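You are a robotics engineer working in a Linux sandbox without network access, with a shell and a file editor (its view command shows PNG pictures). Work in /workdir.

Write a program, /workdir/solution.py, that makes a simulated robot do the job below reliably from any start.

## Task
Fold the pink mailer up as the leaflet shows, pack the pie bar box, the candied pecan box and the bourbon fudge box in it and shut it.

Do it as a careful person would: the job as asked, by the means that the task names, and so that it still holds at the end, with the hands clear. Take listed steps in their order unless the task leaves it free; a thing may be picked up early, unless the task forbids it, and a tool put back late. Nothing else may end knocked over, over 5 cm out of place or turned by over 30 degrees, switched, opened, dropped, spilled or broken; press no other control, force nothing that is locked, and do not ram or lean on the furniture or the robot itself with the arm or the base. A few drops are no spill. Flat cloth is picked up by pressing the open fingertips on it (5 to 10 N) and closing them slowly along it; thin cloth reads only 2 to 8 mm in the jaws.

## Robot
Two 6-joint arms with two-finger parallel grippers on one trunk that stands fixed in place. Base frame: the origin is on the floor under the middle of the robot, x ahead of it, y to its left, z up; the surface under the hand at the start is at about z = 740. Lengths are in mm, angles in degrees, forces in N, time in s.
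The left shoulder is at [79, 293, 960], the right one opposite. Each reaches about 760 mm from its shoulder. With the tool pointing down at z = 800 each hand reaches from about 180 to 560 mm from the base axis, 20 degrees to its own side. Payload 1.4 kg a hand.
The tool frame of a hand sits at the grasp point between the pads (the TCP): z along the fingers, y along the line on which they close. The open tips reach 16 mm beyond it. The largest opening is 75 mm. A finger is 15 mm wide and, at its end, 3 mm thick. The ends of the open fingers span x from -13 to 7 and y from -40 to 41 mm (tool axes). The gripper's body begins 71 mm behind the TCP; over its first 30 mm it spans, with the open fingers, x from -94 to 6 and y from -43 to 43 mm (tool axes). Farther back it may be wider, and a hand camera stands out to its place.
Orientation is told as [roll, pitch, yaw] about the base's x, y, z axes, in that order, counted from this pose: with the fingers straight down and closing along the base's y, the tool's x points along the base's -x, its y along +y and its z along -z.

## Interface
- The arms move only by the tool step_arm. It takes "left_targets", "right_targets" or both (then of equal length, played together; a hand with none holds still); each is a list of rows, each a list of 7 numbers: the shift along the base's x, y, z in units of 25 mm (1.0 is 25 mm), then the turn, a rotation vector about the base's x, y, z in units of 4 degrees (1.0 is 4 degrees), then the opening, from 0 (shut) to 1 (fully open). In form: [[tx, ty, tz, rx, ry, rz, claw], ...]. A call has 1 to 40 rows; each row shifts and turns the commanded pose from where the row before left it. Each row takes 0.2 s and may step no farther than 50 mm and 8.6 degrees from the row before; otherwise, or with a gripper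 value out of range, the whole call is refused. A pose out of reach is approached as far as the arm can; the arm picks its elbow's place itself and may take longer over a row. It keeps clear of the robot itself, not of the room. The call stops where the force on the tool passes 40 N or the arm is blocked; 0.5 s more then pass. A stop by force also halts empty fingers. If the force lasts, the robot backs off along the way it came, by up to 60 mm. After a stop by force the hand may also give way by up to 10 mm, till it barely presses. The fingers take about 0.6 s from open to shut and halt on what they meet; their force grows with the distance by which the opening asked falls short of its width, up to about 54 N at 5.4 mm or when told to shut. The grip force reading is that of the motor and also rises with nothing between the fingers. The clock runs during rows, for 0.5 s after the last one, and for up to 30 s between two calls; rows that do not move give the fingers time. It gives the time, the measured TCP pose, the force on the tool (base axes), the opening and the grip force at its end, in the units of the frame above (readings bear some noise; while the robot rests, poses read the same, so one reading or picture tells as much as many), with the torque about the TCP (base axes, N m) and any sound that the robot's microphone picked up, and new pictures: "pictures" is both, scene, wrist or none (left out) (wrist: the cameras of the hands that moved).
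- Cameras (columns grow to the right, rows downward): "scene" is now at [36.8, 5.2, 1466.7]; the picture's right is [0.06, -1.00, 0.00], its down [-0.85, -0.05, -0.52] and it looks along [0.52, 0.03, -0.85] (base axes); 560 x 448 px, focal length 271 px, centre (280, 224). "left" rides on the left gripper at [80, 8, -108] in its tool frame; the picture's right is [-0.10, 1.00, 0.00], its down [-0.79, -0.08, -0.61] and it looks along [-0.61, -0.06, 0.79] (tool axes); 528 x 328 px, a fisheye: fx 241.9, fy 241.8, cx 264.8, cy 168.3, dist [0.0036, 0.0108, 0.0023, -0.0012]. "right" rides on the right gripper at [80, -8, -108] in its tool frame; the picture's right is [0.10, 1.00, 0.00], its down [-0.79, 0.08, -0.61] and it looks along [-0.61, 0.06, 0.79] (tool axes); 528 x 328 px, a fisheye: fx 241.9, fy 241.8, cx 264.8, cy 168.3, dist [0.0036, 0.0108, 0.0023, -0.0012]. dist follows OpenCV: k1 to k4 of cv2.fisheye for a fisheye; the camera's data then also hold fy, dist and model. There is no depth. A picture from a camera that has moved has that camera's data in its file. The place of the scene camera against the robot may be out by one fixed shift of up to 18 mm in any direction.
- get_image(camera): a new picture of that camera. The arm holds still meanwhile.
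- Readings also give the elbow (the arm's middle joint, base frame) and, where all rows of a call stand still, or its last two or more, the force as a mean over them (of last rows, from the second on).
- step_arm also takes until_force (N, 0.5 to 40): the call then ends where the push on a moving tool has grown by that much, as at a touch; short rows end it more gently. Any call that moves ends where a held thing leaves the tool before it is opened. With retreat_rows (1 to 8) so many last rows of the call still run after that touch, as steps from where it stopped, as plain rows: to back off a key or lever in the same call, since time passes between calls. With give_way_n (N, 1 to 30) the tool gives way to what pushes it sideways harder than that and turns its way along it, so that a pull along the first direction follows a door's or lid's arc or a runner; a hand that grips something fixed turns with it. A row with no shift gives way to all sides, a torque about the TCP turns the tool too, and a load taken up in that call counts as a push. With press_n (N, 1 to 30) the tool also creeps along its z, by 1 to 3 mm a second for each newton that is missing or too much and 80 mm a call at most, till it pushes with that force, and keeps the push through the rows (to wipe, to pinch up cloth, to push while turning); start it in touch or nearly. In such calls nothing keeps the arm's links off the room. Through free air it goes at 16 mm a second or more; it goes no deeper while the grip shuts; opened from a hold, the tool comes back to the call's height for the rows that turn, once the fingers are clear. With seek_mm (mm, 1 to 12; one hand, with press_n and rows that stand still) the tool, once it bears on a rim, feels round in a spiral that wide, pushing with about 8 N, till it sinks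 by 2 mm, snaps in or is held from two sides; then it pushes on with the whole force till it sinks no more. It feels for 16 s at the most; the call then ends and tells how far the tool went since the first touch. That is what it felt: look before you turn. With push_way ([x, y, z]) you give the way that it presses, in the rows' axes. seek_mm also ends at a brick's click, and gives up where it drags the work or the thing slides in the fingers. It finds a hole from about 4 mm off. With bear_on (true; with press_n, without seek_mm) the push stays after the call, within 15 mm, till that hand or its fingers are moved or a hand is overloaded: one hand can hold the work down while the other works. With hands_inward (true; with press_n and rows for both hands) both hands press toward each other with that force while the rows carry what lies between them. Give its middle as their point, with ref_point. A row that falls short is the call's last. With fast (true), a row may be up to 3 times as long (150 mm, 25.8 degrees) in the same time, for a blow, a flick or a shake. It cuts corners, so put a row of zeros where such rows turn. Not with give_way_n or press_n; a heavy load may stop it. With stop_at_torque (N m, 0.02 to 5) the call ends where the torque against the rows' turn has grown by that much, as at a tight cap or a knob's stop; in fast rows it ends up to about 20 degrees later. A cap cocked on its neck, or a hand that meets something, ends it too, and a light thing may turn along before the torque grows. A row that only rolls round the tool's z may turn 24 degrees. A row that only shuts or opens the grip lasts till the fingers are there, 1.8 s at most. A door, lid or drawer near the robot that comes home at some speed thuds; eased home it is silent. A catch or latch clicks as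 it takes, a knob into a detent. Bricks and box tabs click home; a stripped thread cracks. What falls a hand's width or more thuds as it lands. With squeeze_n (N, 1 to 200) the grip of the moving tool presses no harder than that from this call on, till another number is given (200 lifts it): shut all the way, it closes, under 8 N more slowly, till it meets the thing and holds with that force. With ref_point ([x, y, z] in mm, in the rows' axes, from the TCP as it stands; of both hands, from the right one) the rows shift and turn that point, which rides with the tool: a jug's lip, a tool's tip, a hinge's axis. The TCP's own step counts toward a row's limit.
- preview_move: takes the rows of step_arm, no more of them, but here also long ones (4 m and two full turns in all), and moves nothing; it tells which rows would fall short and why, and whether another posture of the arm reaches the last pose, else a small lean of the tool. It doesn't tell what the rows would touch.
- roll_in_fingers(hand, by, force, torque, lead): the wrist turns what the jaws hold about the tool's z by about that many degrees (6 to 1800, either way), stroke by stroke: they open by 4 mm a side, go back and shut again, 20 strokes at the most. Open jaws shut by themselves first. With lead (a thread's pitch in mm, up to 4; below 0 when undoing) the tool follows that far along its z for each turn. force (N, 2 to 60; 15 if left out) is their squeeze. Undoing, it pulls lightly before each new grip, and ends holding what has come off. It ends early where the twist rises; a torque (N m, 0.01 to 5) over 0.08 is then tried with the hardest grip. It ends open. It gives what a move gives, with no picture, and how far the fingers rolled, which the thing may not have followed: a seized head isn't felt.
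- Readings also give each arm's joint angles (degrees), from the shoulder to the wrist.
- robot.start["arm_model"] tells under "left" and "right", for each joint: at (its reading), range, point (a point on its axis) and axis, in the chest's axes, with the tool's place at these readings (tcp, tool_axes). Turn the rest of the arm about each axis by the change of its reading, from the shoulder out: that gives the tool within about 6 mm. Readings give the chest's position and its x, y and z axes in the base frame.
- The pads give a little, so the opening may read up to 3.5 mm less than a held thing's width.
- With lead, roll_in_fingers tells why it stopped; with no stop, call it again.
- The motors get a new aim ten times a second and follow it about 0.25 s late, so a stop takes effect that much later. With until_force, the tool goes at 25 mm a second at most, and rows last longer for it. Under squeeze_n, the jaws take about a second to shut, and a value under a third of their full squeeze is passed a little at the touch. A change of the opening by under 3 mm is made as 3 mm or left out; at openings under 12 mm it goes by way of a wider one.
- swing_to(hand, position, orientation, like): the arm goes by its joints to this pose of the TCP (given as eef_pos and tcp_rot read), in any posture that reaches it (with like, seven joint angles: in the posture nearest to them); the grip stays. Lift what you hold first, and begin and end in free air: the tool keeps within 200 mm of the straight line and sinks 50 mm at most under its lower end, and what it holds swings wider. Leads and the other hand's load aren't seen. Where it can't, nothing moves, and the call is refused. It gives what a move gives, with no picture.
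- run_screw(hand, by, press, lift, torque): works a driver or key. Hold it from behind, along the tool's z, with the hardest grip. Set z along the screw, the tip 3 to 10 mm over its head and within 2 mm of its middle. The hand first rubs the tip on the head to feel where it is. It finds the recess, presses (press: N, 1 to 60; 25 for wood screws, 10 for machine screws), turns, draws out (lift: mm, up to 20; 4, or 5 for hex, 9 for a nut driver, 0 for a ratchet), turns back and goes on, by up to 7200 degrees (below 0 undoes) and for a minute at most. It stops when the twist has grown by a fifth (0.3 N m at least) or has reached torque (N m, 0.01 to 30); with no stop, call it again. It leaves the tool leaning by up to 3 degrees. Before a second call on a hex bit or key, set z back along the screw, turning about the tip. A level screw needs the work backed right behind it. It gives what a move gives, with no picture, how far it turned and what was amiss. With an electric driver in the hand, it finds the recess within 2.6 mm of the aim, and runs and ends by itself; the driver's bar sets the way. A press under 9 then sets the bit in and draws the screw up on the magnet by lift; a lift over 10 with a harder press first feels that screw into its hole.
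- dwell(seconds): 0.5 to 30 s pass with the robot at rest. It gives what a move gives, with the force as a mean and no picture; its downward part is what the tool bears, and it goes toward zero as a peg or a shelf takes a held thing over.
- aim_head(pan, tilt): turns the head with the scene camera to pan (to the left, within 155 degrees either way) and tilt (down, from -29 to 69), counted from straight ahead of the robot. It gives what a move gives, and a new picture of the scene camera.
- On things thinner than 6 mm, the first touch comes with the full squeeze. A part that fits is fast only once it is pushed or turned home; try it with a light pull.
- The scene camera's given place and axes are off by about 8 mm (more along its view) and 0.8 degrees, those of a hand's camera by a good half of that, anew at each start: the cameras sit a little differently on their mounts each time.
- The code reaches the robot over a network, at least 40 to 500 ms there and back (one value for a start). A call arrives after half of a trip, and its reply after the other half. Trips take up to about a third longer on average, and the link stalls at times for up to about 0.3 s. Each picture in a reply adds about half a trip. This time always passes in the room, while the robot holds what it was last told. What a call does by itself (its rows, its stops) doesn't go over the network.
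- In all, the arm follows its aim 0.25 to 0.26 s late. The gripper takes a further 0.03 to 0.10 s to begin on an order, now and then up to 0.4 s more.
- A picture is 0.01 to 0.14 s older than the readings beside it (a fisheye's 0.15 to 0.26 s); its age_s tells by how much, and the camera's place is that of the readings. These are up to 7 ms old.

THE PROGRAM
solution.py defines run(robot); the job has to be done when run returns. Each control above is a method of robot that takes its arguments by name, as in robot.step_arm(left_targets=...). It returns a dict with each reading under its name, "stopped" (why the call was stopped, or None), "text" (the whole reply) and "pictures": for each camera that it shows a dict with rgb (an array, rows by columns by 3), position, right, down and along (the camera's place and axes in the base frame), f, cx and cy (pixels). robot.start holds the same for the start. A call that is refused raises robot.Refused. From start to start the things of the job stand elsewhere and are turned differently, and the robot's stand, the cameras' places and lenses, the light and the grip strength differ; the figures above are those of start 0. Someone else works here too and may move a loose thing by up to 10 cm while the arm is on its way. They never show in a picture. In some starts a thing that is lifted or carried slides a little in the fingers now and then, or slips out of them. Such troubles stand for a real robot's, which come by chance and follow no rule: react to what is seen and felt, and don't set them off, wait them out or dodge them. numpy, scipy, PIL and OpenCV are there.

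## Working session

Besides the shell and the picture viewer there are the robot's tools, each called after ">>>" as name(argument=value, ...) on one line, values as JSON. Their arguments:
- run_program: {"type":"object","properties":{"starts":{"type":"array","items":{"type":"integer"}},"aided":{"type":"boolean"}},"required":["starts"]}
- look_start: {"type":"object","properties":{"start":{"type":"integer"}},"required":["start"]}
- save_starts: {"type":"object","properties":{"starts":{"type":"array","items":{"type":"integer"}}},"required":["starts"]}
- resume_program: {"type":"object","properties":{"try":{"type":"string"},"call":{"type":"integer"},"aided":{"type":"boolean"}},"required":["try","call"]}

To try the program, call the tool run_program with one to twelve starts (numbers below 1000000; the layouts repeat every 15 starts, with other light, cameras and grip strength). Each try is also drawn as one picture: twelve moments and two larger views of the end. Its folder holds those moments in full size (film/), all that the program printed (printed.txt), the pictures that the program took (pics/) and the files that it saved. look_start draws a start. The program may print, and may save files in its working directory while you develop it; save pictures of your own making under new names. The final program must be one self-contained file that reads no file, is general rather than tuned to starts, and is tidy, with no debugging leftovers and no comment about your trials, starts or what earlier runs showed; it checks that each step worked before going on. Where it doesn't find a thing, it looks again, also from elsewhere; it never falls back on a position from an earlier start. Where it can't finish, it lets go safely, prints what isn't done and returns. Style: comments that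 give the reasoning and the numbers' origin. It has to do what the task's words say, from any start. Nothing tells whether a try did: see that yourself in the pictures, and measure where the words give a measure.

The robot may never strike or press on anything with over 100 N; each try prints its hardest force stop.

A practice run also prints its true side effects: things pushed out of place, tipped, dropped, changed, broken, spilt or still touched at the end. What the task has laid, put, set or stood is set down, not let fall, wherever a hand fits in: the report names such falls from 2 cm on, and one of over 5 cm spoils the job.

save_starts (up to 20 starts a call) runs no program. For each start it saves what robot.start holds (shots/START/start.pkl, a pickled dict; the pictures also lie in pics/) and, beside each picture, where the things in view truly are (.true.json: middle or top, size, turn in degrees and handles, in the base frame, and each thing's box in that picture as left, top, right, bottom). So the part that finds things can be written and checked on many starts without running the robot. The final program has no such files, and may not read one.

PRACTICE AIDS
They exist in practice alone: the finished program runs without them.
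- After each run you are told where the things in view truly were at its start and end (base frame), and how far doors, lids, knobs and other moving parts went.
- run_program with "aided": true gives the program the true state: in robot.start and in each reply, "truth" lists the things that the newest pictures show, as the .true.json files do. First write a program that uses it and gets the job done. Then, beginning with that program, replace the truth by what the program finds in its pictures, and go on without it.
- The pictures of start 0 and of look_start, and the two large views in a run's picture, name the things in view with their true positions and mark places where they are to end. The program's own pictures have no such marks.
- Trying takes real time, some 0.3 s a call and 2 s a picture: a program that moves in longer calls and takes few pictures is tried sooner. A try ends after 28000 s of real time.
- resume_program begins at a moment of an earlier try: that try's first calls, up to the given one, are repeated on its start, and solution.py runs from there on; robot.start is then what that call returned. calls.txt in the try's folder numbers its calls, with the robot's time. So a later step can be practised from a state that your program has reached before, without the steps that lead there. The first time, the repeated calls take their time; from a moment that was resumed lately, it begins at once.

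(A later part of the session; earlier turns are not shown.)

```bash
cd /workdir && cat dev/ops.py
```

```text
def lean(s, tilt, fwd=0, yaw=0):
    """tool of hand s leaning out to its own side by tilt, pointing ahead by fwd; yaw>0 turns it inward"""
    return rv([-s * tilt, -fwd, 0]) @ rv([0, 0, -s * yaw]) @ R0
def wrap(a): return (a + 180) % 360 - 180
def both(f): return {HAND[s]: f(s) for s in (1, -1)}

EDGE = 275
SPOTS = [(x, s * y) for x, y in ((-92, 128), (92, 128), (207, 120), (280, 45), (0, 205), (0, 135), (-95, 55), (190, 45)) for s in (1, -1)]
def drag_tool(s, p): return lean(s, 8 + max(0, 100 - s * p[1]) / 8, np.interp(p[0], [400, 600], [0, 25]))
def plan_stroke(b, goal):
    p0 = b.box.pose; C = V(50, 0, 0); c0, c1 = b.box.W(C), Box(*goal).W(C); full = wrap(goal[2] - p0[2]) * 1.12
    T = np.linspace(0, 1, 9); best = (-1e9,)
    for turn in {np.clip(full, -m, m) for m in (75, 55, 35, 15)}:
        path = np.array([[c0 + t * (c1 - c0) + rv([0, 0, t * turn]) @ (b.box.W(*p, CARD) - c0) for t in T] for p in SPOTS])
        ok = {s: (path[..., 0].min(1) > max(EDGE + 10, 280)) & (np.linalg.norm(path[..., :2] - (60, s * 300), axis=2).max(1) < 560) & (path[..., 0].max(1) < 580) for s in (1, -1)}
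        for i in np.flatnonzero(ok[1]):
            for j in np.flatnonzero(ok[-1]):
                d = path[i] - path[j]; span = np.linalg.norm(d[0])
                score = abs(turn) + min(span, 400) / 3 + d[:, 1].min() / 20
                if d[:, 1].min() > 160 and score > best[0]: best = (score, {1: path[i], -1: path[j]}, turn)
    return best[1], (*(c1 - rv([0, 0, p0[2] + best[2] / 1.12]) @ C)[:2], p0[2] + best[2] / 1.12)
def drag(b, goal, N=6):
    for stroke in range(7):
        if np.linalg.norm(b.box.pose[:2] - goal[:2]) < 18 and abs(wrap(b.box.pose[2] - goal[2])) < 5: return
        P, end = plan_stroke(b, goal)
        W = lambda s, k, F=(0, 0, 0): Way(P[s][k], drag_tool(s, P[s][k]), F=F)
        b.go('over', quiet=True, **both(lambda s: [W(s, 0).but(25 * UP)]))
        b.go('press', step=10, hold=1, quiet=True, **both(lambda s: W(s, 0, -N * UP)))
        b.blind = 1
        b.go('drag', step=14, hold=1, quiet=True, **both(lambda s: [W(s, k, N * (.5 * unit(P[s][k] - P[s][k - 1]) - UP)) for k in range(1, 9)]))
        b.expect(end)
        b.go('up', step=12, pictures='scene', **both(lambda s: [Way(b.tip(HAND[s]) + z * UP, W(s, 8).R) for z in (3, 35)]))
        b.blind = 0
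    raise Halt('drag')

def hold(b, s, x, y, R, N=16, w=0, side=(0, 0)):
    h = HAND[s]
    b.go('hold over', quiet=True, **{h: b.way((x, y, 25), R, w)})
    b.go('hold touch', step=10, hold=1, quiet=True, **{h: b.way((x, y, CARD), R, w, F=(0, 0, -3))})
    p = b.box.local(b.tip(h))
    b.go('hold', step=8, **{h: b.way((p[0], p[1], CARD), R, w, F=(*side, -N))})

class Arc:
    def __init__(s, c, o, n=UP): s.c, s.o, s.n = V(*c), V(*o), V(*n)
    def d(s, t): return s.o * cos(t) + s.n * sin(t)
    def m(s, t): return s.n * cos(t) - s.o * sin(t)
    def at(s, t, r, back=0): return s.c + r * s.d(t) - back * s.m(t)

def catch(b, s, A, r, R, N):
    """outer finger of hand s pushes the flap's edge with N; returns the arc through the fingertip"""
    h = HAND[s]; e = A.at(0, r); o = A.o; w = 44; f = s
    b.go('edge over', quiet=True, **{h: b.way(e + 11 * o + 15 * UP, R, w, f)})
    b.go('edge touch', step=6, hold=1, **{h: b.way(e + 11 * o, R, w, f, F=(0, 0, -7))})
    z0 = (b.F(h)[2] - 7) / 2.2 if not b.dry else 0
    e = e + z0 * UP
    b.go('edge push', step=5, hold=1, **{h: [b.way(e - 4 * o, R, w, f, F=-5 * o - 8 * UP), b.way(e - 5 * o, R, w, f, F=-N * o - 11 * UP)]})
    off = (b.box.local(b.tip(h, f)) - e) @ o
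    if not b.dry: print('   z0 %.1f off %.1f dz %.1f' % (z0, off, b.tip(h, f)[2] - TABLE - z0))
    if abs(off + 6) > 12: raise Halt('no catch')
    return Arc(A.c + o * off + z0 * UP, o)

def prise(b, s, name, A0, r, stages, P, N, step, fwd=10):
    """first pass: friction lift of a flat flap"""
    h = HAND[s]; R = rv([0, 0, 10 * s]) @ lean(s, 9, fwd); b.touching = (name,)
    for attempt in range(4):
        A = catch(b, s, A0, r, R, P)
        W = lambda t: b.way(A.at(t, r), R, 44, s, F=-A.d(t) * P + A.m(t) * N * min(1, t / 8))
        for k, T in enumerate(stages):
            b.go('prise', step=step * (1 + k * .7), **{h: [W(t) for t in T]})
            slip = np.linalg.norm(b.tip(h, s) - W(T[-1]).p) > 18
            if slip: break
        t = T[-1]
        b.go('prise off', step=12, pictures='both', **{h: [b.way(A.at(t, r + 5) + 5 * UP, R, 44, s), b.way(A.at(t, r + 25) + 5 * UP, R, 44, s)]})
        if b.dry or b.box.ang[name] > 2.5: return
    raise Halt('prise')

def via(b, s, *ways, **kw): b.go('via', quiet=True, **{HAND[s]: list(ways)}, **kw)
def rise(b, s, dz=40): return Way(b.tip(HAND[s]) + dz * UP, b.rot(HAND[s]), b.cmd[HAND[s]][2])
def unload(b, s): return Way(b.tip(HAND[s]) + 3 * UP, b.rot(HAND[s]), b.cmd[HAND[s]][2])

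def need(b, name, lo):
    if not b.dry and b.box.ang[name] < lo: raise Halt('need ' + name)

def fold_tuck(b):
    RH = lean(1, 25, 8)
    b.go('', quiet=True, right=b.way((320, 0, 40), lean(-1, 10, 10), 44, -1), left=b.way((100, -10, 50), RH))
    hold(b, 1, 102, -10, RH, 17, side=(-3, 0)); b.blind = 1
    prise(b, -1, 'lid', Arc((127, 0, 0), (1, 0, 0)), 181, ((0, 5, 10), (17, 24, 29)), P=9, N=1.7, step=5)
    b.blind = 0; b.touching = ('tuck',)
    A = Arc((251, 0, 1), (1, 0, 0))
    R = lambda t: lean(-1, np.interp(t, [30, 112, 165], [52, 40, 20]), 8)
    def W(t, N=1): return b.way(A.at(t, 42, 2), R(t), 44, -1, F=N * (A.m(t) * 6 - A.d(t) * np.interp(t, [100, 120, 150], [0, 2, 1])), tuck=t)
    via(b, -1, b.way((335, 0, 40), R(0), 44, -1), b.way((325, 0, 9), R(0), 44, -1), b.way((295, 0, 8), R(0), 44, -1))
    via(b, 1, unload(b, 1), rise(b, 1, 25))
    RH = lean(1, 48, 10); hold(b, 1, 203, 0, RH, 16)
    b.go('tuck', right=[W(t) for t in np.linspace(15, 112, 7)], step=12, hold=1, pictures='both'); need(b, 'tuck', 80)
    b.go('back', right=[W(t, 0) for t in (95, 75)] + [b.way((300, 0, 45), R(60), 44, -1, tuck=57)], step=15, quiet=True)
    via(b, 1, unload(b, 1), b.way((150, 0, 30), RH), b.way((-86, -10, 40), lean(1, 25, 8)), pictures='scene')

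def under_lid(t): return rv([0, 0, np.interp(t, [90, 130], [-18, 0])]) @ lean(-1, np.interp(t, [5, 30, 80, 150], [52, 72, 62, 22]), np.interp(t, [90, 150], [0, 12]))

def rock(b):
    RH = lean(1, 25, 8); hold(b, 1, -86, -10, RH, 15)
    b.touching = ('tuck', 'lid', 'bw'); R = under_lid
    A = Arc((-64, -15, 1), (1, 0, 0))
    via(b, -1, b.way((290, -15, 20), R(0)), b.way((275, -15, 8), R(0)), b.way((245, -15, 8), R(0))); b.blind = 1
    b.go('rock', right=[b.way(A.at(t, r), R(t), F=A.m(t)) for t, r in ((2, 303), (5, 294), (10, 290), (20, 288), (30, 280), (40, 265), (50, 250), (58, 240))], step=12, hold=1, pictures='both'); need(b, 'fw', 20)
    b.go('rock back', right=[b.way(A.at(t, r), R(t)) for t, r in ((45, 262), (30, 285), (15, 300), (8, 320))] + [b.way((310, -15, 50), R(0))], step=30, pictures='scene')
    via(b, 1, unload(b, 1), rise(b, 1, 45), pictures='scene'); b.blind = 0; b.expect(fw=16, lid=10)

def fold_front(b):
    RH = lean(-1, 42, 12); Y = 5
    A = Arc((-64, Y, 1), (-1, 0, 0))
    R = lambda t: lean(1, np.interp(t, [30, 118, 150], [52, 38, 42]), 10)
    b.go('', quiet=True, right=[b.way((290, -15, 110), lean(-1, 45, 10)), b.way((60, -15, 70), RH)], left=[b.way((-150, Y + 20, 50), R(0), 44, 1)])
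    hold(b, -1, 10, -5, RH, 16)
    b.touching = ('fw',)
    def W(t, N=1): return b.way(A.at(t, 47, np.interp(t, [110, 140], [2, 4])) + V(0, 20, 0), R(t), np.interp(t, [112, 140], [44, 0]), 1, F=N * (A.m(t) * 5 - A.d(t) * np.interp(t, [100, 120, 150], [0, 2, 1])), fw=t)
    via(b, 1, b.way((-142, Y + 20, 8), R(0), 44, 1), b.way((-116, Y + 20, 8), R(0), 44, 1))
    b.go(f'crank', left=[W(t) for t in np.linspace(20, 112, 7)], step=10, hold=1, pictures='scene'); need(b, 'fw', 90)
    b.go(f'crank', left=[W(t) for t in (126, 140, 152)], step=10, hold=1, pictures='scene')
    b.go(f'press', left=[W(162, 3.6)], step=6, hold=2, pictures='both')
    b.go(f'ease', left=[W(155, 2.6)], step=6, pictures='both')
    return [W(t, 0).but(w=0) for t in (145, 125, 105, 85)] + [b.way((-120, Y, 60), R(90), fw=84), b.way((-220, Y, 100), R(90))]

def fold_back(b, leave):
    b.touching = ('tuck', 'lid', 'bw', 'fw'); R = under_lid
    A = Arc((64, 0, 1), (1, 0, 0))
    def W(t, N=1): r = np.interp(t, [58, 82, 112], [165, 88, 50]); return b.way(A.at(t, r, 4), R(t), F=N * (A.m(t) * 300 / r - A.d(t) * np.interp(t, [105, 125, 150], [0, 1.5, 1])), bw=t)
    via(b, -1, unload(b, -1), b.way((60, 0, 70), lean(-1, 42, 12)), b.way((290, 0, 110), R(0)), b.way((320, 0, 60), R(0)), b.way((290, 0, 20), R(0)), b.way((275, 0, 8), R(0)), b.way((245, 0, 8), R(0)), pictures='scene')
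    for T in ((4, 12, 24, 36, 47, 58), (64, 70, 76, 82), (92, 102, 112, 120), (132, 142, 152)):
        b.go(f'crank{T[-1]}', right=[W(t) for t in T], step=14, hold=1, pictures='scene'); need(b, 'bw', T[-1] - 30)
    b.go('leave', left=leave, step=15, pictures='scene')
    b.go(f'press', right=[W(163, 3)], step=6, hold=2, pictures='both')
    b.go(f'back', right=[W(t, 0) for t in (145, 125, 110, 95, 79)] + [W(79, 0).but(b.box.Z @ V(40, 0, 0))], step=15, hold=1, pictures='scene'); b.expect(bw=84, lid=0)

def carry(b, s, goal):
    need(b, 'fw', 50)
    h = HAND[s]; t = b.box.ang['fw']; A = Arc((-64, 62 * s, 1), (-1, 0, 0)); b.nom = -90; R = lean(1, 90 - t - 2, 5 if s > 0 else 8); b.touching = ('fw',)
    via(b, s, b.way(A.at(t, 115), R, 40), b.way(A.at(t, 38), R, 40))
    b.go('pinch', hold=2, squeeze_n=25, **{h: b.way(A.at(t, 38), R, 0)})
    p0 = b.box.pose.copy(); ways = []
    for k in np.linspace(0, 1, 7)[1:]:
        b.box.pose = p0 + k * V(*(goal[:2] - p0[:2]), wrap(goal[2] - p0[2])); ways.append(b.way(A.at(t, 38) + 2 * UP, R, 0))
    b.blind = 1; b.go('turn', step=12, ang=4, hold=1, pictures='scene', **{h: ways}); b.blind = 0
    via(b, s, b.here(h).but(w=40), b.here(h).but(w=40), b.way(A.at(t, 115), R, 40), Way((330, s * 260, 900), lean(s, 15)), squeeze_n=200, pictures='scene')
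    b.nom = 0

def turn(b):
    via(b, -1, Way((350, -340, 900), lean(-1, 15, 10)))
    carry(b, 1, V(400, 30, -22)); carry(b, -1, V(430, 0, 0))

def fold_ears(b, s, last=False):
    h = HAND[s]; n = 'LR'[s < 0]; RH = lean(-s, 20, 28)
    b.go('', quiet=True, **{h: [b.way((-110, s * 190, 150), lean(s, 35, 15)), b.way((-110, s * 170, 40), lean(s, 55, 15))], HAND[-s]: [b.way((-35, -s * 70, 130), RH), b.way((-15, -s * 25, 70), RH)]})
    hold(b, -s, -10, -s * 20, RH, 16)
    for e, wall, ear in ((-1, 'fw', n + 'fe'), (1, 'bw', n + 'be')):
        b.touching = (ear,); t0 = b.box.ang[ear]
        tw = min(90, b.box.ang[wall] + 6); A = Arc((e * (64 + 17 * cos(tw)), s * 100, 3 + 17 * sin(tw)), (0, s, 0), (-e * sin(tw), 0, cos(tw)))
        def R(t): return rv([0, 0, s * (15 if e < 0 else np.interp(t, [0, 70, 150], [22, 22, 40]))]) @ lean(s, 54)
        def W(t, N=2): return b.way(A.at(t, 44, np.interp(t, [0, 60, 120], [9, 5, 7])) + 3 * UP * (t < 30), R(t), F=A.m(t) * N, **{ear: t})
        start = b.way(A.at(min(t0, 0), 44) + V(e * 32, 0, 0), R(0))
        via(b, s, *([] if e < 0 else [b.way((20, s * 180, 30), R(0)), b.way((92, s * 175, 22), R(0))]), start)
        for T in ((t0, 20, 40, 60, 80), (100, 120, 140, 162)):
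            b.go(ear, step=12, hold=1, pictures='both', **{h: [W(t) for t in T]})
        b.go('back', step=18, pictures='both', **{h: [W(t, 0) for t in (140, 120, 100, 80)] + [b.way((e * 20, s * 150, 30), R(80))]})
        if last:
            b.touching = (ear, wall); P = lambda x, y, **k: b.way((e * x, s * y, 28), R(0), **k)
            b.go('upright', step=20, hold=1, pictures='both', **{h: [P(92, 135), P(92, 86), P(66, 86, F=(-2 * e, 0, 0), **{wall: 90})]})
            via(b, s, P(88, 90, **{wall: 83}), P(88, 135), pictures='scene')
    b.go('', quiet=True, pictures='scene', **{h: [b.here(h).but(b.box.Z @ V(0, s * 20, 20)), b.way((0, s * 200, 130), lean(s, 30, 15))]})

def crease_side(b, s):
    h = HAND[s]; n = 'LR'[s < 0]; b.touching = (n + 'in', n + 'top', n + 'out')
    R1 = lambda tilt, yaw=10: rv([0, 0, yaw * s]) @ lean(s, tilt, 10); P = 12; r = 65
    A = catch(b, s, Arc((-25, s * 168, 0), (0, s, 0)), r, R1(9), P)
    W = lambda t: b.way(A.at(t, r), R1(9), 44, s, F=-A.d(t) * P + A.m(t) * 3 * min(1, t / 10))
    b.go('prise', step=3, **{h: [W(t) for t in (0, 7, 14)]})
    b.go('prise', step=4, pictures='both', **{h: [W(t) for t in (22, 30, 38)]})
    A = Arc(A.c + 4 * A.o, A.o); r = 60
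    b.go('prise', step=5, pictures='both', **{h: [W(t) for t in (50, 60, 70)]})
    b.go('prise', step=5, pictures='both', **{h: [W(t) for t in (80, 90, 100)]})
    b.go('off', step=15, pictures='both', **{h: [b.way(A.at(100, r + 8), R1(9), 44, s), b.way(A.at(80, r + 25), R1(9), 44, s), b.way((-25, s * 250, 80), R1(20, 0))]})
    flatten(b, s)

def flatten(b, s):
    h = HAND[s]; n = 'LR'[s < 0]; b.touching = (n + 'in', n + 'top', n + 'out')
    need(b, n + 'in', 5)
    A = Arc((-10, s * 172, 4), (0, s, 0)); R = lambda t: lean(s, np.interp(t, [60, 110], [32, 42]), 22)
    via(b, s, b.way((-10, s * 245, 45), R(0)), b.way((-10, s * 232, 32), R(0)))
    b.go('edge', step=8, hold=1, pictures='both', **{h: [b.way((-10, s * 205, 33), R(0), F=(0, -2 * s, -1)), b.way((-10, s * 175, 35), R(90), F=(0, -3 * s, -1))]})
    need(b, n + 'in', 45)
    b.go('fold', step=10, hold=1, pictures='both', **{h: [b.way(A.at(t, 34, 4), R(t), F=A.m(t) * 4) for t in (110, 130, 148, 162)]})
    b.go('back', step=15, hold=1, pictures='both', **{h: [b.way(A.at(t, 38, 6), R(t)) for t in (135, 110, 85)] + [b.way((-10, s * 220, 40), R(90))]})
    b.blind = 0

def lift_side(b, s):
    h = HAND[s]; n = 'LR'[s < 0]; b.touching = (n + 'in', n + 'top', n + 'out'); X = -8
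    A = Arc((X, s * 103, 1), (0, s, 0)); R = lambda tilt: square(s, tilt, 30)
    def W(t, w, up=40): d = 92 + t * .3; return b.way(A.at(t, 70) + up * A.d(d), R(90 - d), w, F=A.m(t) * 3 * (t > 0), **{n + 'out': t, n + 'in': d - t - 11})
    via(b, s, b.way((X, s * 215, 90), R(10), 40), W(0, 40, 85), W(0, 40))
    b.go('pinch', hold=2, squeeze_n=15, **{h: W(0, 0)})
    b.go('lift', step=8, hold=1, pictures='both', **{h: [W(t, 0) for t in (15, 30, 45)]})
    b.go('let go', step=12, pictures='both', squeeze_n=200, **{h: [b.here(h).but(w=40), b.way((X, s * 145, 75), R(0), 60), b.way((X, s * 150, 115), R(5), 60, **{n + 'out': 20, n + 'in': 85})]})

def track(b, s, ways, tag, gain=.8, most=40, **kw):
    """follows the ways one by one; what the fingertip lags is added to the next command"""
    h = HAND[s]; off = np.zeros(3)
    for w in ways:
        b.go(tag, hold=1, may_stop=True, **{h: w.but(off)}, **kw)
        if b.r['stopped'] and 'held thing' not in b.r['stopped']: raise Halt(tag)
        if b.r['stopped']: b.go(tag, hold=1, may_stop=True, **{h: w.but(off)}, **kw)
        e = w.tcp() - b.pos(h); z = b.rot(h)[:, 2]; e = e - .6 * z * (e @ z)
        off = off + gain * e; off *= min(1, most / max(np.linalg.norm(off), 1e-6))
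        if not b.dry: print('    w %.1f g %.0f' % (b.r[h + '_width'], b.r[h + '_gripper_force']), 'err', b.box.Z.T @ (b.pos(h) - w.tcp()))

def square(s, tilt, fwd): return rv([-s * tilt, 0, 0]) @ rv([0, -fwd, 0]) @ R0

def raise_side(b, s):
    h = HAND[s]; n = 'LR'[s < 0]; b.touching = (n + 'in', n + 'top', n + 'out'); X = 28; w = 54
    R = square(s, 57, 38); A = Arc((X, s * 103, 1), (0, s, 0))
    via(b, s, b.way((X - 10, s * 240, 100), square(s, 30, 30), w, s), b.way((X, s * 225, 17), R, w, s), pictures='both')
    b.go('raise', step=10, hold=1, pictures='both', **{h: b.way((X, s * 158, 17), R, w, s, F=(0, -2 * s, 0), **{n + 'out': 30, n + 'in': 105})})
    b.go('raise', step=8, hold=1, pictures='both', **{h: [b.way(A.at(t, 49, 2), R, w, s, F=A.m(t) * 3, **{n + 'out': max(t, 35), n + 'in': max(80, 140 - t)}) for t in (30, 45, 60)]})
    b.go('up', step=8, hold=1, pictures='both', **{h: [b.way(A.at(75, 48, 2), R, w, s, F=A.m(75) * 4), b.way((X, s * 105, 47), R, w, s, F=(0, -6 * s, 0), **{n + 'out': 90})]})
    need(b, n + 'out', 85)

def roll_side(b, s):
    h = HAND[s]; n = 'LR'[s < 0]; b.touching = (n + 'in', n + 'top', n + 'out', n + 'fe', n + 'be'); X = 34
    W = lambda tilt, w, z=36, N=7, D=1: b.way((X, s * 105, z), square(s, tilt, np.interp(tilt, [0, 50], [47, 38])), w, s, F=(1, -N * s, -D))
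    for T in (((50, 60, 42), (42, 57), (31, 47)), ((19, 36), (8, 24))):
        b.go('roll', step=6, ang=3, hold=1, pictures='both', **{h: [W(*t) for t in T]})
        print('    w %.1f g %.0f' % (b.r[h + '_width'], b.r[h + '_gripper_force']))

def press_side(b, s):
    h = HAND[s]; n = 'LR'[s < 0]; b.blind = 1; b.clicks = 0
    W = lambda z, D, w=0, N=2: b.way((36, s * 100, z), square(s, 0, 48), w, F=(2, -N * s, -D)).but(c=V(12, 0, -86))
    def go(tag, *w, **k): b.go(tag, step=5, ang=3, hold=1, pictures='both', **{h: list(w)}, **k); print('    w %.1f g %.0f' % (b.r[h + '_width'], b.r[h + '_gripper_force']), b.r[h + '_tcp_rot'])
    go('shut', W(34, 0, 0, 5), squeeze_n=8)
    D = 8
    for k in range(8):
        go('press', W(24, D))
        F = b.F(h)[2]
        if b.clicks or F > 32: break
        D += np.clip((34 - F) / 2.5, 2.5, 7)
    b.go('off', step=12, pictures='both', squeeze_n=200, **{h: [W(34, 0), W(34, 0, 36, 0), W(110, 0, 36, 0).but(b.box.Z @ V(-20, 0, 0))]}); b.blind = 0

def fold_side(b, s):
    n = 'LR'[s < 0]
    crease_side(b, s); b.expect(**{n + 'in': 87, n + 'top': 11}); lift_side(b, s); raise_side(b, s); roll_side(b, s); press_side(b, s); b.expect(**{n + 'in': 90, n + 'top': 90, n + 'out': 90})

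def tip_box(b, s):
    h = HAND[s]; t = b.box.ang['fw']; A = Arc((-64, 55 * s, 1), (-1, 0, 0)); R = lean(s, 0, 90 - t, 90); b.touching = ('fw',)
    via(b, s, b.way(A.at(t, 115), R, 40), b.way(A.at(t, 38), R, 40))
    b.go('pinch', hold=2, squeeze_n=200, **{h: b.way(A.at(t, 38), R, 0)})
    c = V(0, s * 103, 0)
    def W(a): Q = rv([-s * a, 0, 0]); return b.way(c + Q @ (A.at(t, 38) - c) + UP * min(a, 30) * .5, Q @ R)
    T = [W(a) for a in (0, 15, 30, 45, 60)]; b.blind = 1
    b.go('tip', step=15, ang=5, hold=2, pictures='both', **{h: T[1:]})
    b.go('tip back', step=15, ang=5, hold=1, pictures='scene', **{h: T[-2::-1]}); b.blind = 0
    via(b, s, b.here(h).but(w=40), b.here(h).but(w=40), b.way(A.at(t, 115), R, 40), pictures='scene'); b.expect(**{'LR'[s < 0] + 'out': 20})

def stand_side(b, s):
    h = HAND[s]; n = 'LR'[s < 0]; b.touching = (n + 'in', n + 'top', n + 'out'); X = 5
    R = lambda tilt=55: square(s, tilt, 25); A = Arc((X, s * 103, 1), (0, s, 0))
    via(b, s, b.way((X - 10, s * 275, 120), square(s, 30, 25)), b.way((X, s * 262, 15), R()), b.way((X, s * 215, 15), R()), pictures='both')
    W = lambda t, w: b.way(A.at(t, 100, 2), R(), w, -s, F=A.m(t) * 1.5, **{n + 'out': max(t + 10, 20)})
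    b.go('raise', step=12, hold=1, pictures='both', **{h: [W(12, 0), W(30, 0), W(50, 20), W(70, 62), W(88, 64)]})
    b.go('up', step=8, hold=1, pictures='both', **{h: [b.way((X, s * 105, 46), R(), 64, s, F=(0, -6 * s, 0), **{n + 'out': 90, n + 'top': 45})]})
    need(b, n + 'out', 85)
    W = lambda tilt, w, z=34, N=7, D=1: b.way((X, s * 105, z), square(s, tilt, 25), w, s, F=(1, -N * s, -D)); b.blind = 1
    for T in (((48, 62, 40), (42, 57)), ((31, 47),), ((19, 36, 30),), ((8, 24, 26),), ((0, 14, 24),), ((0, 0, 22, 2),)):
        b.go('roll', step=6, ang=3, hold=2, pictures='both', **{h: [W(*t) for t in T]})
        print('    w %.1f g %.0f' % (b.r[h + '_width'], b.r[h + '_gripper_force']))
    b.go('off', step=12, pictures='both', **{h: [b.here(h).but(w=36), b.here(h).but(w=36), b.here(h).but(80 * UP, w=36)]}); b.blind = 0

def fold_wing(b, s, wait=8):
    h = HAND[s]; n = 'LR'[s < 0] + 'wing'; b.touching = (n, 'lid'); lam = -15
    def W(y, d, w, t=0, F=(0, 0), yaw=0):
        R = rv([0, 0, s * yaw]) @ rv([0, 12, 0]) @ lean(s, 66, 0, 90)
        return b.way(b.box.at('lid', 189, s * y, d, lid=lam), R, w, 1 if R[0, 1] < 0 else -1, F=(-F[0], -s * F[1], 0), **{n: t, 'lid': lam if d > -20 else -25})
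    via(b, s, b.way((20, s * 200, 150), lean(s, 45, 15, 45)), W(185, -25, 0, yaw=20), W(165, -38, 0, yaw=20), W(132, -38, 0, yaw=20))
    b.go(n, step=12, hold=1, pictures='both', **{h: [W(132, -8, 0, 0, (2, 0), 15), W(130, 7, 10, 20, (3, 1), 10), W(122, 22, 30, 40, (2, 1.5), 5), W(112, 31, 50, 60, (1, 2))]})
    b.go(n, step=12, hold=1, pictures='both', **{h: [W(100, 33, 64, 78, (0, 2)), W(82, 33, 64, 105, (0, 2))]})
    b.go(n, step=12, hold=3, pictures='both', **{h: [W(80, 35, 38, 108, (0, 2)), W(70, 27, 30, 130, (0, 2)), W(66, 15, 18, 155, (0, 1)), W(65, 2, 0, 175)]})
    print('    w %.1f g %.0f' % (b.r[h + '_width'], b.r[h + '_gripper_force']))
    b.go('set', hold=wait * 5, pictures='wrist', **{h: W(65, 2, 0, 175)})
    b.go('back', step=14, pictures='both', **{h: [W(66, 20, 30, 150), W(80, 33, 60, 110), W(105, 33, 64, 95), W(160, 33, 64, 95), b.way((0, s * 200, 150), lean(s, 45, 15, 45), lid=-25)]})

def move_box(b, s, goal):
    h = HAND[s]; t = b.box.ang['fw']; A = Arc((-64, 45 * s, 1), (-1, 0, 0)); R = lean(s, 10, 90 - t, 90); b.touching = ('fw',)
    via(b, s, b.way(A.at(t, 115), R, 40), b.way(A.at(t, 38), R, 40))
    b.go('pinch', hold=2, squeeze_n=40, **{h: b.way(A.at(t, 38), R, 0)})
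    p0 = b.box.pose.copy(); ways = []
    for k in np.linspace(0, 1, 4)[1:]:
        b.box.pose = p0 + k * V(*(goal[:2] - p0[:2]), wrap(goal[2] - p0[2])); ways.append(b.way(A.at(t, 38) + 2 * UP, R, 0))
    b.blind = 1; b.go('move', step=12, ang=4, hold=1, pictures='scene', **{h: ways}); b.blind = 0
    via(b, s, b.here(h).but(w=40), b.here(h).but(w=40), b.way(A.at(t, 115), R, 40), squeeze_n=200, pictures='scene')
def enter(b, s):
    RH = lean(s, 10, 20); via(b, s, b.way((-40, s * 110, 140), RH), b.way((-35, s * 15, 110), RH), b.way((-12, s * 10, 60), RH)); hold(b, s, 0, s * 10, RH, 13)
def leave(b, s):
    RH = lean(s, 10, 20); via(b, s, unload(b, s), b.way((-12, s * 10, 60), RH), b.way((-40, s * 20, 120), RH), b.way((-50, s * 220, 150), lean(s, 25, 15)), pictures='scene'); b.last.pop(HAND[s])

def slack(b, h, way):
    """degrees left to the nearest joint stop at this pose; below 0 if out of reach"""
    A = b.arm[h]; q, e = A.ik(way.tcp(), way.R, A.q0)
    return -e if e > 1 else (np.minimum(q - A.lim[:, 0], A.lim[:, 1] - q) - V(0, 0, 15, 0, 0, 0)).min()
def pack(b, name, Y):
    t = b.T[name]; c = V(*t['centre'][:2], TABLE); s = 1 if c[1] > 0 else -1; h = HAND[s]; opts = []
    for a in (t['yaw'] + 90, t['yaw'] - 90):
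        for fwd in (27, 34):
            Z = rv([0, 0, a]); g = Way(c + Z @ V(-12, 0, 9), Z @ lean(s, 0, fwd), 72)
            opts.append((min(slack(b, h, g), slack(b, h, g.but(70 * UP)), 15) - fwd / 10, fwd, g))
    m, fwd, g = max(opts, key=lambda o: o[0]); print('   ', name, m, fwd)
    b.blind = 1
    via(b, s, Way((350, s * 300, 900), lean(s, 10, 10), 72), g.but(70 * UP), g.but(25 * UP))
    b.go('down', step=10, hold=1, **{h: g})
    b.go('grip', hold=4, squeeze_n=14, pictures='wrist', **{h: g.but(w=0)}); print('    w %.1f g %.0f' % (b.r[h + '_width'], b.r[h + '_gripper_force'])); b.blind = 0
    R = lean(s, 0, fwd); P = lambda x, y, z, w=0, **k: b.way((x - 8, y, z + 9 + CARD), R, w, **k)
    b.go('carry', pictures='both', **{h: [g.but(90 * UP, w=0), P(-60, s * 200, 100), P(-40, Y, 100), P(0, Y, 70)]})
    b.go('lower', step=12, hold=1, pictures='both', **{h: [P(0, Y, 15), P(0, Y, 0, F=(0, 0, -2))]})
    b.go('open', step=12, hold=2, pictures='both', **{h: P(0, Y, 0, 51)})
    b.go('out', step=20, pictures='both', **{h: [P(0, Y, 30, 51), P(-10, Y, 80, 51)]})
    print('   ', [(k[:5], b.box.local(V(*t['centre'])).round(), t['yaw'], t['tilt']) for k, t in b.T.items() if k.endswith(' box')])
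    return s, R
def spread(b, s):
    h = HAND[s]; R = lean(s, 0, 20); P = lambda z, w: b.way((-2, -4, z), R, w)
    via(b, s, P(90, 0), P(35, 0), squeeze_n=200)
    b.go('spread', step=10, hold=2, pictures='both', **{h: [P(9, 0), P(9, 15), P(9, 30), P(9, 38)]})
    via(b, s, P(9, 33), P(90, 33), pictures='both')
def away(b, s): via(b, s, b.way((-50, s * 30, 130), lean(s, 5, 20), 50), b.way((-50, s * 240, 140), lean(s, 15, 15), 50), pictures='scene')

def straddle(b, lam, t, r=47, Y=20, N=1.5):
    ang = dict(lid=lam, tuck=t); phi = np.interp(lam, [-27, 20, 66], [34, 26, 18]); R = rv([0, 0, 90]) @ square(1, phi, 25)
    p = b.box.at('tuck', 251 + r, Y, -2.5, **ang); n = b.box.frames(ang)['lid'][0][:, 2]; d = V(cos(phi), 0, sin(phi))
    w = np.clip((b.box.at('lid', 200, Y, -5.5, **ang) - p) @ n / (d @ n), 40, 75)
    return b.way(p, R, w, 1, F=N * b.box.frames(ang)['tuck'][0][:, 2], **ang)
def shut(b):
    via(b, 1, Way((350, 380, 950), lean(1, 10, 15), 50))
    move_box(b, -1, V(385, 50, -87)); b.touching = ('tuck', 'lid', 'fw', 'bw')
    RB = rv([0, 0, 90]) @ lean(-1, 58, 15)
    via(b, -1, Way((340, 100, 910), lean(-1, 25, 10)), Way((340, 50, 995), lean(-1, 55, 10)), Way((340, -130, 995), lean(-1, 55, 10)), b.way((210, 20, 150), RB), b.way((130, 20, 50), RB), b.way((75, 20, 40), RB)); b.go('backstop', step=8, hold=1, right=b.way((56, 20, 40), RB), pictures='both')
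    S = straddle(b, -26, 44, N=0).but(b.box.Z @ V(25, 0, 0))
    via(b, 1, S.but(b.box.Z @ V(-150, 0, 30)), S.but(b.box.Z @ V(-20, 0, 35)), S, pictures='both')
    for T in (((-26, 44), (-10, 50), (0, 60)), ((12, 75), (20, 88)), ((28, 104, 47, 20, 2.5), (40, 114, 44, 20, 3)), ((54, 116, 42, 20, 3),), ((62, 116, 40, 20, 3),), ((71, 114, 38, 20, 3),)):
        b.go('shut', step=10, hold=1, pictures='both', left=[straddle(b, *t) for t in T]); print(b.r['left_width'])
    w = straddle(b, 71, 114, 38); R = rv([0, 0, 90]) @ square(1, 0, 25)
    P = lambda x, z, F=0: b.way((x, 20, z), R, w.w, -1, F=(0, 0, -F))
    b.go('close', step=8, hold=1, pictures='both', left=[P(-12, 80, 2)])
    b.go('close', step=8, hold=3, pictures='both', left=[P(-25, 72, 3), P(-40, 68, 10)])
    b.go('off', step=8, hold=15, pictures='both', left=[P(-40, 75), P(-40, 150)], right=b.way((120, 20, 60), RB))
```

```bash
cd /workdir && for f in see fit0 e20 e25 e26 e27 e31 e38 res; do echo "#### $f"; cat dev/$f.py; done; cat m.py st.py
```

```text
#### see

class View:
    """One picture with its camera: R (columns right, down, along) and p, in the base frame."""
    def __init__(s, pic):
        s.R = Rot.from_matrix(np.array([pic['right'], pic['down'], pic['along']], float).T).as_matrix(); s.p = V(*pic['position'])
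        s.f = V(pic['f'], pic.get('fy', pic['f'])); s.c = V(pic['cx'], pic['cy']); s.dist = pic.get('dist')
        s.rgb = np.asarray(pic['rgb']); s.size = V(*s.rgb.shape[1::-1])
        s.log = np.log(cv2.GaussianBlur(s.rgb.astype(np.float32), (0, 0), .7) + 12)
        s.pink = (s.log[..., 0] + s.log[..., 2]) / 2 - s.log[..., 1]
        s.hidden = np.zeros(s.pink.shape, np.uint8)
        if s.dist is not None:
            dark = cv2.morphologyEx((s.rgb.max(2) < 14).astype(np.uint8), cv2.MORPH_OPEN, np.ones((5, 5)))
            s.hidden = cv2.dilate(dark, np.ones((9, 9)))
    def bend(s, t): return 1 + t * t * np.polyval(np.asarray(s.dist)[::-1], t * t)
    def project(s, P):
        d = (P - s.p) @ s.R
        if s.dist is None: return s.c + s.f * d[..., :2] / np.maximum(d[..., 2:], 1)
        r = np.linalg.norm(d[..., :2], axis=-1, keepdims=True) + 1e-9; t = np.arctan2(r, d[..., 2:])
        return s.c + s.f * d[..., :2] / r * t * s.bend(np.minimum(t, 1.6))
    def rays(s, uv):
        xy = (uv - s.c) / s.f; r = np.linalg.norm(xy, axis=-1, keepdims=True) + 1e-9
        if s.dist is None: t = np.arctan(r)
        else: t = r / s.bend(np.minimum(r / s.bend(np.minimum(r, 1.6)), 1.6))
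        return np.concatenate([xy / r * np.sin(t), np.cos(t)], -1) @ s.R.T
    def pick(s, img, uv, outside=0):
        m = uv.astype(np.float32).reshape(len(uv), -1, 2)
        return cv2.remap(img, m, None, cv2.INTER_LINEAR, borderMode=cv2.BORDER_CONSTANT, borderValue=outside).reshape(*uv.shape[:-1], *img.shape[2:])

NAMES = list(PANELS)
def _outline():
    K, P, N, hulls = [], [], [], []
    for k, name in enumerate(NAMES):
        poly = np.array(PANELS[name][3], float)
        if cv2.contourArea(poly.astype(np.float32), True) < 0: poly = poly[::-1]
        for a, b in zip(poly, np.roll(poly, -1, 0)):
            n = int(round(np.linalg.norm(b - a) / 6)); e = unit(b - a)
            for t in (np.arange(n) + .5) / max(n, 1): K.append(k); P.append((*(a + t * (b - a)), 0)); N.append((e[1], -e[0], 0))
        h = cv2.convexHull(poly.astype(np.float32))[:, 0].astype(float); e = np.roll(h, -1, 0) - h
        n = e[:, ::-1] * (1, -1) / np.linalg.norm(e, axis=1, keepdims=True)
        hulls.append((n.T, (n * h).sum(1)))
    return np.array(K), np.array(P), np.array(N), hulls
EDGE_K, EDGE_P, EDGE_N, HULLS = _outline()

def placed(box):
    """axes and origins of all panels in the base frame"""
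    T = box.frames(); Z, o = box.Z, box.W(0, 0, 0)
    return np.array([Z @ T[n][0] for n in NAMES]), np.array([Z @ T[n][1] + o for n in NAMES])
def cast(Rs, ts, eye, d):
    """distance along each ray to the first panel that it meets, and that panel (-1: none)"""
    far = np.full(len(d), np.inf); hit = np.full(len(d), -1)
    for k, (R, t, (n, c)) in enumerate(zip(Rs, ts, HULLS)):
        o = (eye - t) @ R; e = d @ R; u = (np.sign(o[2]) * CARD / 2 - o[2]) / (e[:, 2] + 1e-12)
        ok = (u > 0) & (u < far) & ((o[:2] + u[:, None] * e[:, :2]) @ n < c + .4).all(1)
        far[ok] = u[ok]; hit[ok] = k
    return far, hit
def edges(view, box):
    """the outline points that the view shows: place, pixel, outward normal, panel, and the panel seen beyond"""
    Rs, ts = placed(box); R = Rs[EDGE_K]; X = np.einsum('nij,nj->ni', R, EDGE_P) + ts[EDGE_K]
    face = ((view.p - X) * R[:, :, 2]).sum(1); X = X + np.sign(face)[:, None] * R[:, :, 2] * CARD / 2
    N = np.einsum('nij,nj->ni', R, EDGE_N); uv = view.project(X); dist = np.linalg.norm(X - view.p, axis=1)
    t = view.project(X + np.cross(R[:, :, 2], N)) - uv; n = t[:, ::-1] * (1, -1) / (np.linalg.norm(t, axis=1, keepdims=True) + 1e-9)
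    n *= np.sign((n * (view.project(X + N) - uv)).sum(1))[:, None]
    ok = (abs(face) > .06 * dist) & (dist > 30) & (uv > 4).all(1) & (uv < view.size - 5).all(1)
    X, uv, n, K, dist = X[ok], uv[ok], n[ok], EDGE_K[ok], dist[ok]
    if not len(X): return X, uv, n, K, K
    far, hit = cast(Rs, ts, view.p, view.rays(np.r_[uv - 1.5 * n, uv + 2.5 * n])); m = len(X)
    beyond = hit[m:]; flush = (beyond >= 0) & (abs((Rs[K, :, 2] * Rs[beyond, :, 2]).sum(1)) > .97) & (far[m:] < dist + 12)
    ok = (hit[:m] == K) & ~flush & (view.pick(view.hidden, uv, 1) == 0)
    return X[ok], uv[ok], n[ok], K[ok], beyond[ok]
def search(view, uv, n, inner, reach):
    """looks along the normals for the edge: shift in pixels and strength"""
    steps = np.arange(-reach - 2, reach + 3.); Q = uv[:, None] + steps[:, None] * n[:, None]
    drop = lambda p: (p[:, :-4] + p[:, 1:-3] - p[:, 3:-1] - p[:, 4:]) / 2
    r = drop(view.pick(view.pink, Q)) / .2
    r = np.where(inner[:, None], np.maximum(r, abs(drop(view.pick(view.log[..., 0], Q))) / .3), r)
    hid = view.pick(view.hidden, Q, 1); r[(hid[:, :-4] > 0) | (hid[:, 4:] > 0)] = 0
    w = np.minimum(r, 1) + .2 * r; i = (w * np.exp(-.5 * (steps[2:-2] / reach) ** 2))[:, 1:-1].argmax(1) + 1; j = np.arange(len(i))
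    a, b, c = r[j, i - 1], r[j, i], r[j, i + 1]
    return steps[2:-2][i] + np.clip((a - c) / (2 * np.minimum(a - 2 * b + c, -1e-6)), -1, 1), b
#### fit0
# dev helpers: per-picture camera fit with the true box
import pickle, glob, json
exec(open('/workdir/dev/core.py').read()+open('/workdir/dev/see.py').read())
def truebox(tr, box=None):
    box = box or Box()
    for t in tr:
        if t['name'] == 'pink mailer': box.pose = V(*t['centre'][:2], (t['yaw'] + 270) % 360 - 180); box.tilt = t['tilt']
        if 'now' in t: box.ang[SHORT[t['name'][12:]]] = t['now']
    return box
def fitcam(v, box, reaches=(24,16,10,6,4,3,3), inner_w=0., sig=(10,4)):
    p0, R0_ = v.p.copy(), v.R.copy()
    for reach in reaches:
        X, uv, n, K, bey = edges(v, box)
        if len(X) < 20: return None
        d, st = search(v, uv, n, bey >= 0, reach)
        G = np.stack([((v.project(X + e * .1) - uv) * n).sum(1) / .1 for e in np.eye(3)], 1)
        J = -np.c_[G, np.radians(np.cross(X - v.p, G))]
        w0 = np.clip((st - .2) / .3, 0, 1) * np.where(bey >= 0, inner_w, 1); x0 = np.r_[v.p - p0, torv(v.R @ R0_.T)]; Pi = np.diag(np.repeat(1 / np.array(sig) ** 2., 3)); x = np.zeros(6)
        for it in range(8):
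            e = d - J @ x; c = max(.7, reach / 2 / (1 + it * .6)); w = w0 / (1 + (e / c) ** 2) ** 2 / 4
            H = J.T @ (J * w[:, None]) + Pi; x = np.linalg.solve(H, J.T @ (w * d) - Pi @ x0)
        v.p = v.p + x[:3]; v.R = rv(x[3:]) @ v.R
    sil = bey < 0
    return dict(H=H - Pi, n=int(sil.sum()), good=float(((abs(e) < 1.5) & (st > .3))[sil].mean()) if sil.any() else 0, dp=v.p - p0, dr=torv(v.R @ R0_.T))
def draw(v, box, f=1):
    im = cv2.resize(v.rgb[..., ::-1].copy(), None, fx=f, fy=f, interpolation=cv2.INTER_CUBIC)
    im[cv2.resize(v.hidden, None, fx=f, fy=f) > 0, 0] = 160
    X, uv, n, K, bey = edges(v, box)
    for p, b in zip(uv, bey): cv2.circle(im, tuple(np.round((p + .5) * f - .5).astype(int)), 1, (0, 255, 0) if b < 0 else (255, 255, 0), -1)
    return im
#### e20
def job(b):
    b.nom = -90
    rock(b); fold_back(b, fold_front(b)); turn(b); fold_ears(b, 1)
    via(b, -1, unload(b, -1), b.way((-35, -50, 120), lean(-1, 20, 28))); fold_ears(b, -1, True)
    crease_side(b, -1); b.expect(Rin=87, Rtop=11); lift_side(b, -1); raise_side(b, -1); roll_side(b, -1)
#### e25
def job(b):
    RH = lean(-1, 20, 20)
    b.go('', quiet=True, right=[unload(b, -1), rise(b, -1, 90), Way((350, -330, 920), lean(-1, 15, 10))], left=[b.way((-70, 150, 130), lean(1, 5, 5, 45), 40)])
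    tip_box(b, 1)
    b.go('', quiet=True, left=[b.way((-40, 200, 150), lean(1, 15, 15, 30), 44)], right=[b.way((-20, -90, 130), RH), b.way((0, -18, 70), RH)])
    hold(b, -1, 0, -15, RH, 13)
    stand_side(b, 1)
#### e26
def job(b):
    s = 1; h = 'left'; X = 5; b.blind = 1
    b.last['right'] = b.way((-8, -14, CARD), lean(-1, 20, 20), F=(0, 0, -13))
    W = lambda tilt, w, z=34, N=5, D=0: b.way((X, s * 105, z), square(s, tilt, 25), w, s, F=(0, -N * s, -D))
    for T in (((24, 50, 26), (16, 45, 19)), ((8, 38, 15), (2, 31, 13)), ((0, 22, 13, 3, -4),), ((0, 14, 15, 3, -4),), ((0, 0, 15, 2, -4),), ((0, 0, 15, 2, 4),)):
        b.go('roll', step=6, ang=3, hold=2, pictures='both', **{h: [W(*t) for t in T]})
        print('    w %.1f g %.0f' % (b.r[h + '_width'], b.r[h + '_gripper_force']))
    b.go('off', step=12, pictures='both', **{h: [b.here(h).but(w=36), b.here(h).but(w=36), b.here(h).but(90 * UP, w=36)]}); b.blind = 0
#### e27
def job(b):
    s = 1; h = 'left'; X = 5; b.blind = 1
    b.last['right'] = b.way((-8, -14, CARD), lean(-1, 20, 20), F=(0, 0, -13))
    W = lambda w, z, D=0: b.way((X, s * 99, z), square(s, 0, 25), w, F=(0, 0, -D))
    def go(tag, *w, **k): b.go(tag, step=4, hold=2, pictures='wrist', left=list(w), **k); print('    w %.1f g %.0f' % (b.r[h + '_width'], b.r[h + '_gripper_force']), [t.get('now') for t in b.r['truth'] if 'left' in t['name'] and 'wall' in t['name']])
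    via(b, s, W(36, 36))
    go('shut', W(0, 36), squeeze_n=10)
    for D in (8, 16, 24, 32):
        go('down', W(0, 30, D))
        if b.clicks: break
    b.go('off', step=12, pictures='both', squeeze_n=200, **{h: [b.here(h).but(w=36), b.here(h).but(w=36), b.here(h).but(90 * UP, w=36)]}); b.blind = 0
#### e31
def job(b):
    b.last['right'] = b.way((-8, -14, CARD), lean(-1, 20, 20), F=(0, 0, -13))
    fold_wing(b, 1, 4); leave(b, -1); move_box(b, -1, V(380, 0, -8)); via(b, -1, b.way((-50, -220, 150), lean(-1, 25, 15)))
    enter(b, 1); fold_wing(b, -1, 0); leave(b, 1)
#### e38
def job(b):
    b.blind = 1; rng = np.random.default_rng(1)
    park = lambda s: Way((330, s * 420, 900), lean(s, 10, 10), 75)
    b.go('park', pictures='both', **both(park))
    for s in (1, -1):
        h = HAND[s]; k = 0
        while k < 26:
            yaw = rng.choice([0, 0, 0, 45, 90]); R = lean(s, rng.uniform(-3, 62), rng.uniform(0, 32), yaw)
            w = Way((rng.uniform(320, 470), s * rng.uniform(-50, 200), 740 + rng.uniform(45, 120) + yaw * .5), R, rng.choice([0, 44, 75]))
            if slack(b, h, w) < 22: continue
            k += 1; b.go('pose', quiet=True, step=40, ang=8, hold=2, pictures='wrist', **{h: w})
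        for tilt in (10, 40):
            w = Way((400, s * 60, 743), lean(s, tilt, 15))
            via(b, s, w.but(40 * UP), hold=2, pictures='wrist')
            for F in ((0, 0, -2), (0, 0, -8), (0, 0, -16), (3, 0, -16), (-3, 0, -16), (0, 3, -16), (0, -3, -16), (0, 0, -3)):
                b.go('load', quiet=True, step=8, hold=2, pictures='wrist', may_stop=True, **{h: w.but(F=F)})
            via(b, s, w.but(40 * UP), hold=2, pictures='wrist')
        via(b, s, park(s), pictures='scene')
#### res
# prints the RESUME literal for RUN CALL
import sys, glob, pickle, numpy as np
ns = {}; exec(open('dev/core.py').read(), ns)
L = pickle.load(open(glob.glob(f'runs/{int(sys.argv[1]):03d}_*')[0] + '/log.pkl', 'rb'))
T = {}; R = {'ang': {}}
for l in open(glob.glob(f'runs/{int(sys.argv[1]):03d}_*')[0] + '/solution.py'):
    if l.startswith('RESUME = {'): R = eval(l[9:]); T = R['T']
for r in L:
    if r['n'] > int(sys.argv[2]): break
    for t in r.get('truth', []):
        if t['name'] == 'pink mailer': R['pose'] = [*t['centre'][:2], (t['yaw'] + 270) % 360 - 180]
        elif 'now' in t: R['ang'][ns['SHORT'][t['name'][12:]]] = t['now']
        elif not t['name'].startswith('pink'): T[t['name']] = t
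    if 'cmd' in r: R['cmd'] = {h: [np.array(c[0]).tolist(), np.array(c[1]).tolist(), float(c[2])] for h, c in r['cmd'].items()}
R['n'] = int(sys.argv[2]); R['T'] = T
print('RESUME =', R)
#!/usr/bin/env python3
# usage: m.py RUN 12r 13l 14-20s ... [c=3] [f=1.0] [crop=x0,y0,x1,y1]   (numbers: calls in log.pkl)
import sys,glob,pickle,cv2,numpy as np
d=glob.glob(f'/workdir/runs/{int(sys.argv[1]):03d}_*')[0]; cols=3; f=1.; crop=None; out='a'; P=[]
L=pickle.load(open(d+'/log.pkl','rb'))
def dec(p):
    im=p['rgb']
    return cv2.imdecode(im,1) if im.ndim==1 else im[:,:,::-1].copy()
for a in sys.argv[2:]:
    if a.startswith('c='): cols=int(a[2:])
    elif a.startswith('f='): f=float(a[2:])
    elif a.startswith('o='): out=a[2:]
    elif a.startswith('crop='): crop=list(map(int,a[5:].split(',')))
    else:
        num=a.rstrip('rls'); lo,hi=(map(int,num.split('-')) if '-' in num else (int(num),)*2)
        for i,r in enumerate(L):
            n=r.get('n',i+1)
            for ch in a[len(num):]:
                cam={'r':'right','l':'left','s':'scene'}[ch]
                if lo<=n<=hi and cam in (r.get('pictures') or {}): P.append((f"{n}{ch} {r.get('tag','')}",dec(r['pictures'][cam])))
ims=[]
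for name,im in P:
    if im.shape[0]==328: im=cv2.rotate(im,cv2.ROTATE_180)
    else:
        c=crop or (140,110,420,330); im=im[c[1]:c[3],c[0]:c[2]]
    s=528*f/im.shape[1]; im=cv2.resize(im,None,fx=s,fy=s,interpolation=cv2.INTER_CUBIC if s>1 else cv2.INTER_AREA)
    cv2.putText(im,name,(4,16),0,.55,(0,255,255),2); ims.append(im)
rows=[]; W=ims[0].shape[1]
for k in range(0,len(ims),cols):
    r=ims[k:k+cols]; H=max(i.shape[0] for i in r); row=np.zeros((H,W*cols,3),np.uint8)
    for j,i in enumerate(r): row[:i.shape[0],j*W:j*W+min(W,i.shape[1])]=i[:,:W]
    rows.append(row)
cv2.imwrite(f'/workdir/tmp/{out}.png',np.vstack(rows))
#!/usr/bin/env python3
# ./st.py RUN a b : all logged calls a..b with box pose, tips (box frame), forces
import sys,glob,pickle,numpy as np
ns={}; exec(open('dev/core.py').read(),ns)
L=pickle.load(open(glob.glob(f'runs/{int(sys.argv[1]):03d}_*')[0]+'/log.pkl','rb')); B=ns['Box']()
for r in L:
    a=''
    for t in r.get('truth',[]):
        if t['name']=='pink mailer': B.pose=np.array([*t['centre'][:2],t['yaw']+90.]); a=f"M{B.pose.round().astype(int).tolist()}t{t['tilt']} "+a
        if 'now' in t and abs(t['now'])>1.5: a+=f"{ns['SHORT'][t['name'][12:]]}={t['now']:.0f} "
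    if int(sys.argv[2])<=r['n']<=int(sys.argv[3]) and 'left_eef_pos' in r:
        o=''
        for h in ('left','right'):
            p=np.array(r[h+'_eef_pos'])+ns['rpy'](*r[h+'_tcp_rot'])@ns['TIP']
            o+=h[0]+str(B.local(p).round().astype(int).tolist()).replace(' ','')+str((B.Z.T@r[h+'_ft_force']).round().astype(int).tolist()).replace(' ','')+f"w{r[h+'_width']:.0f} "
        print(r['n'],r['tag'],o,a)
```

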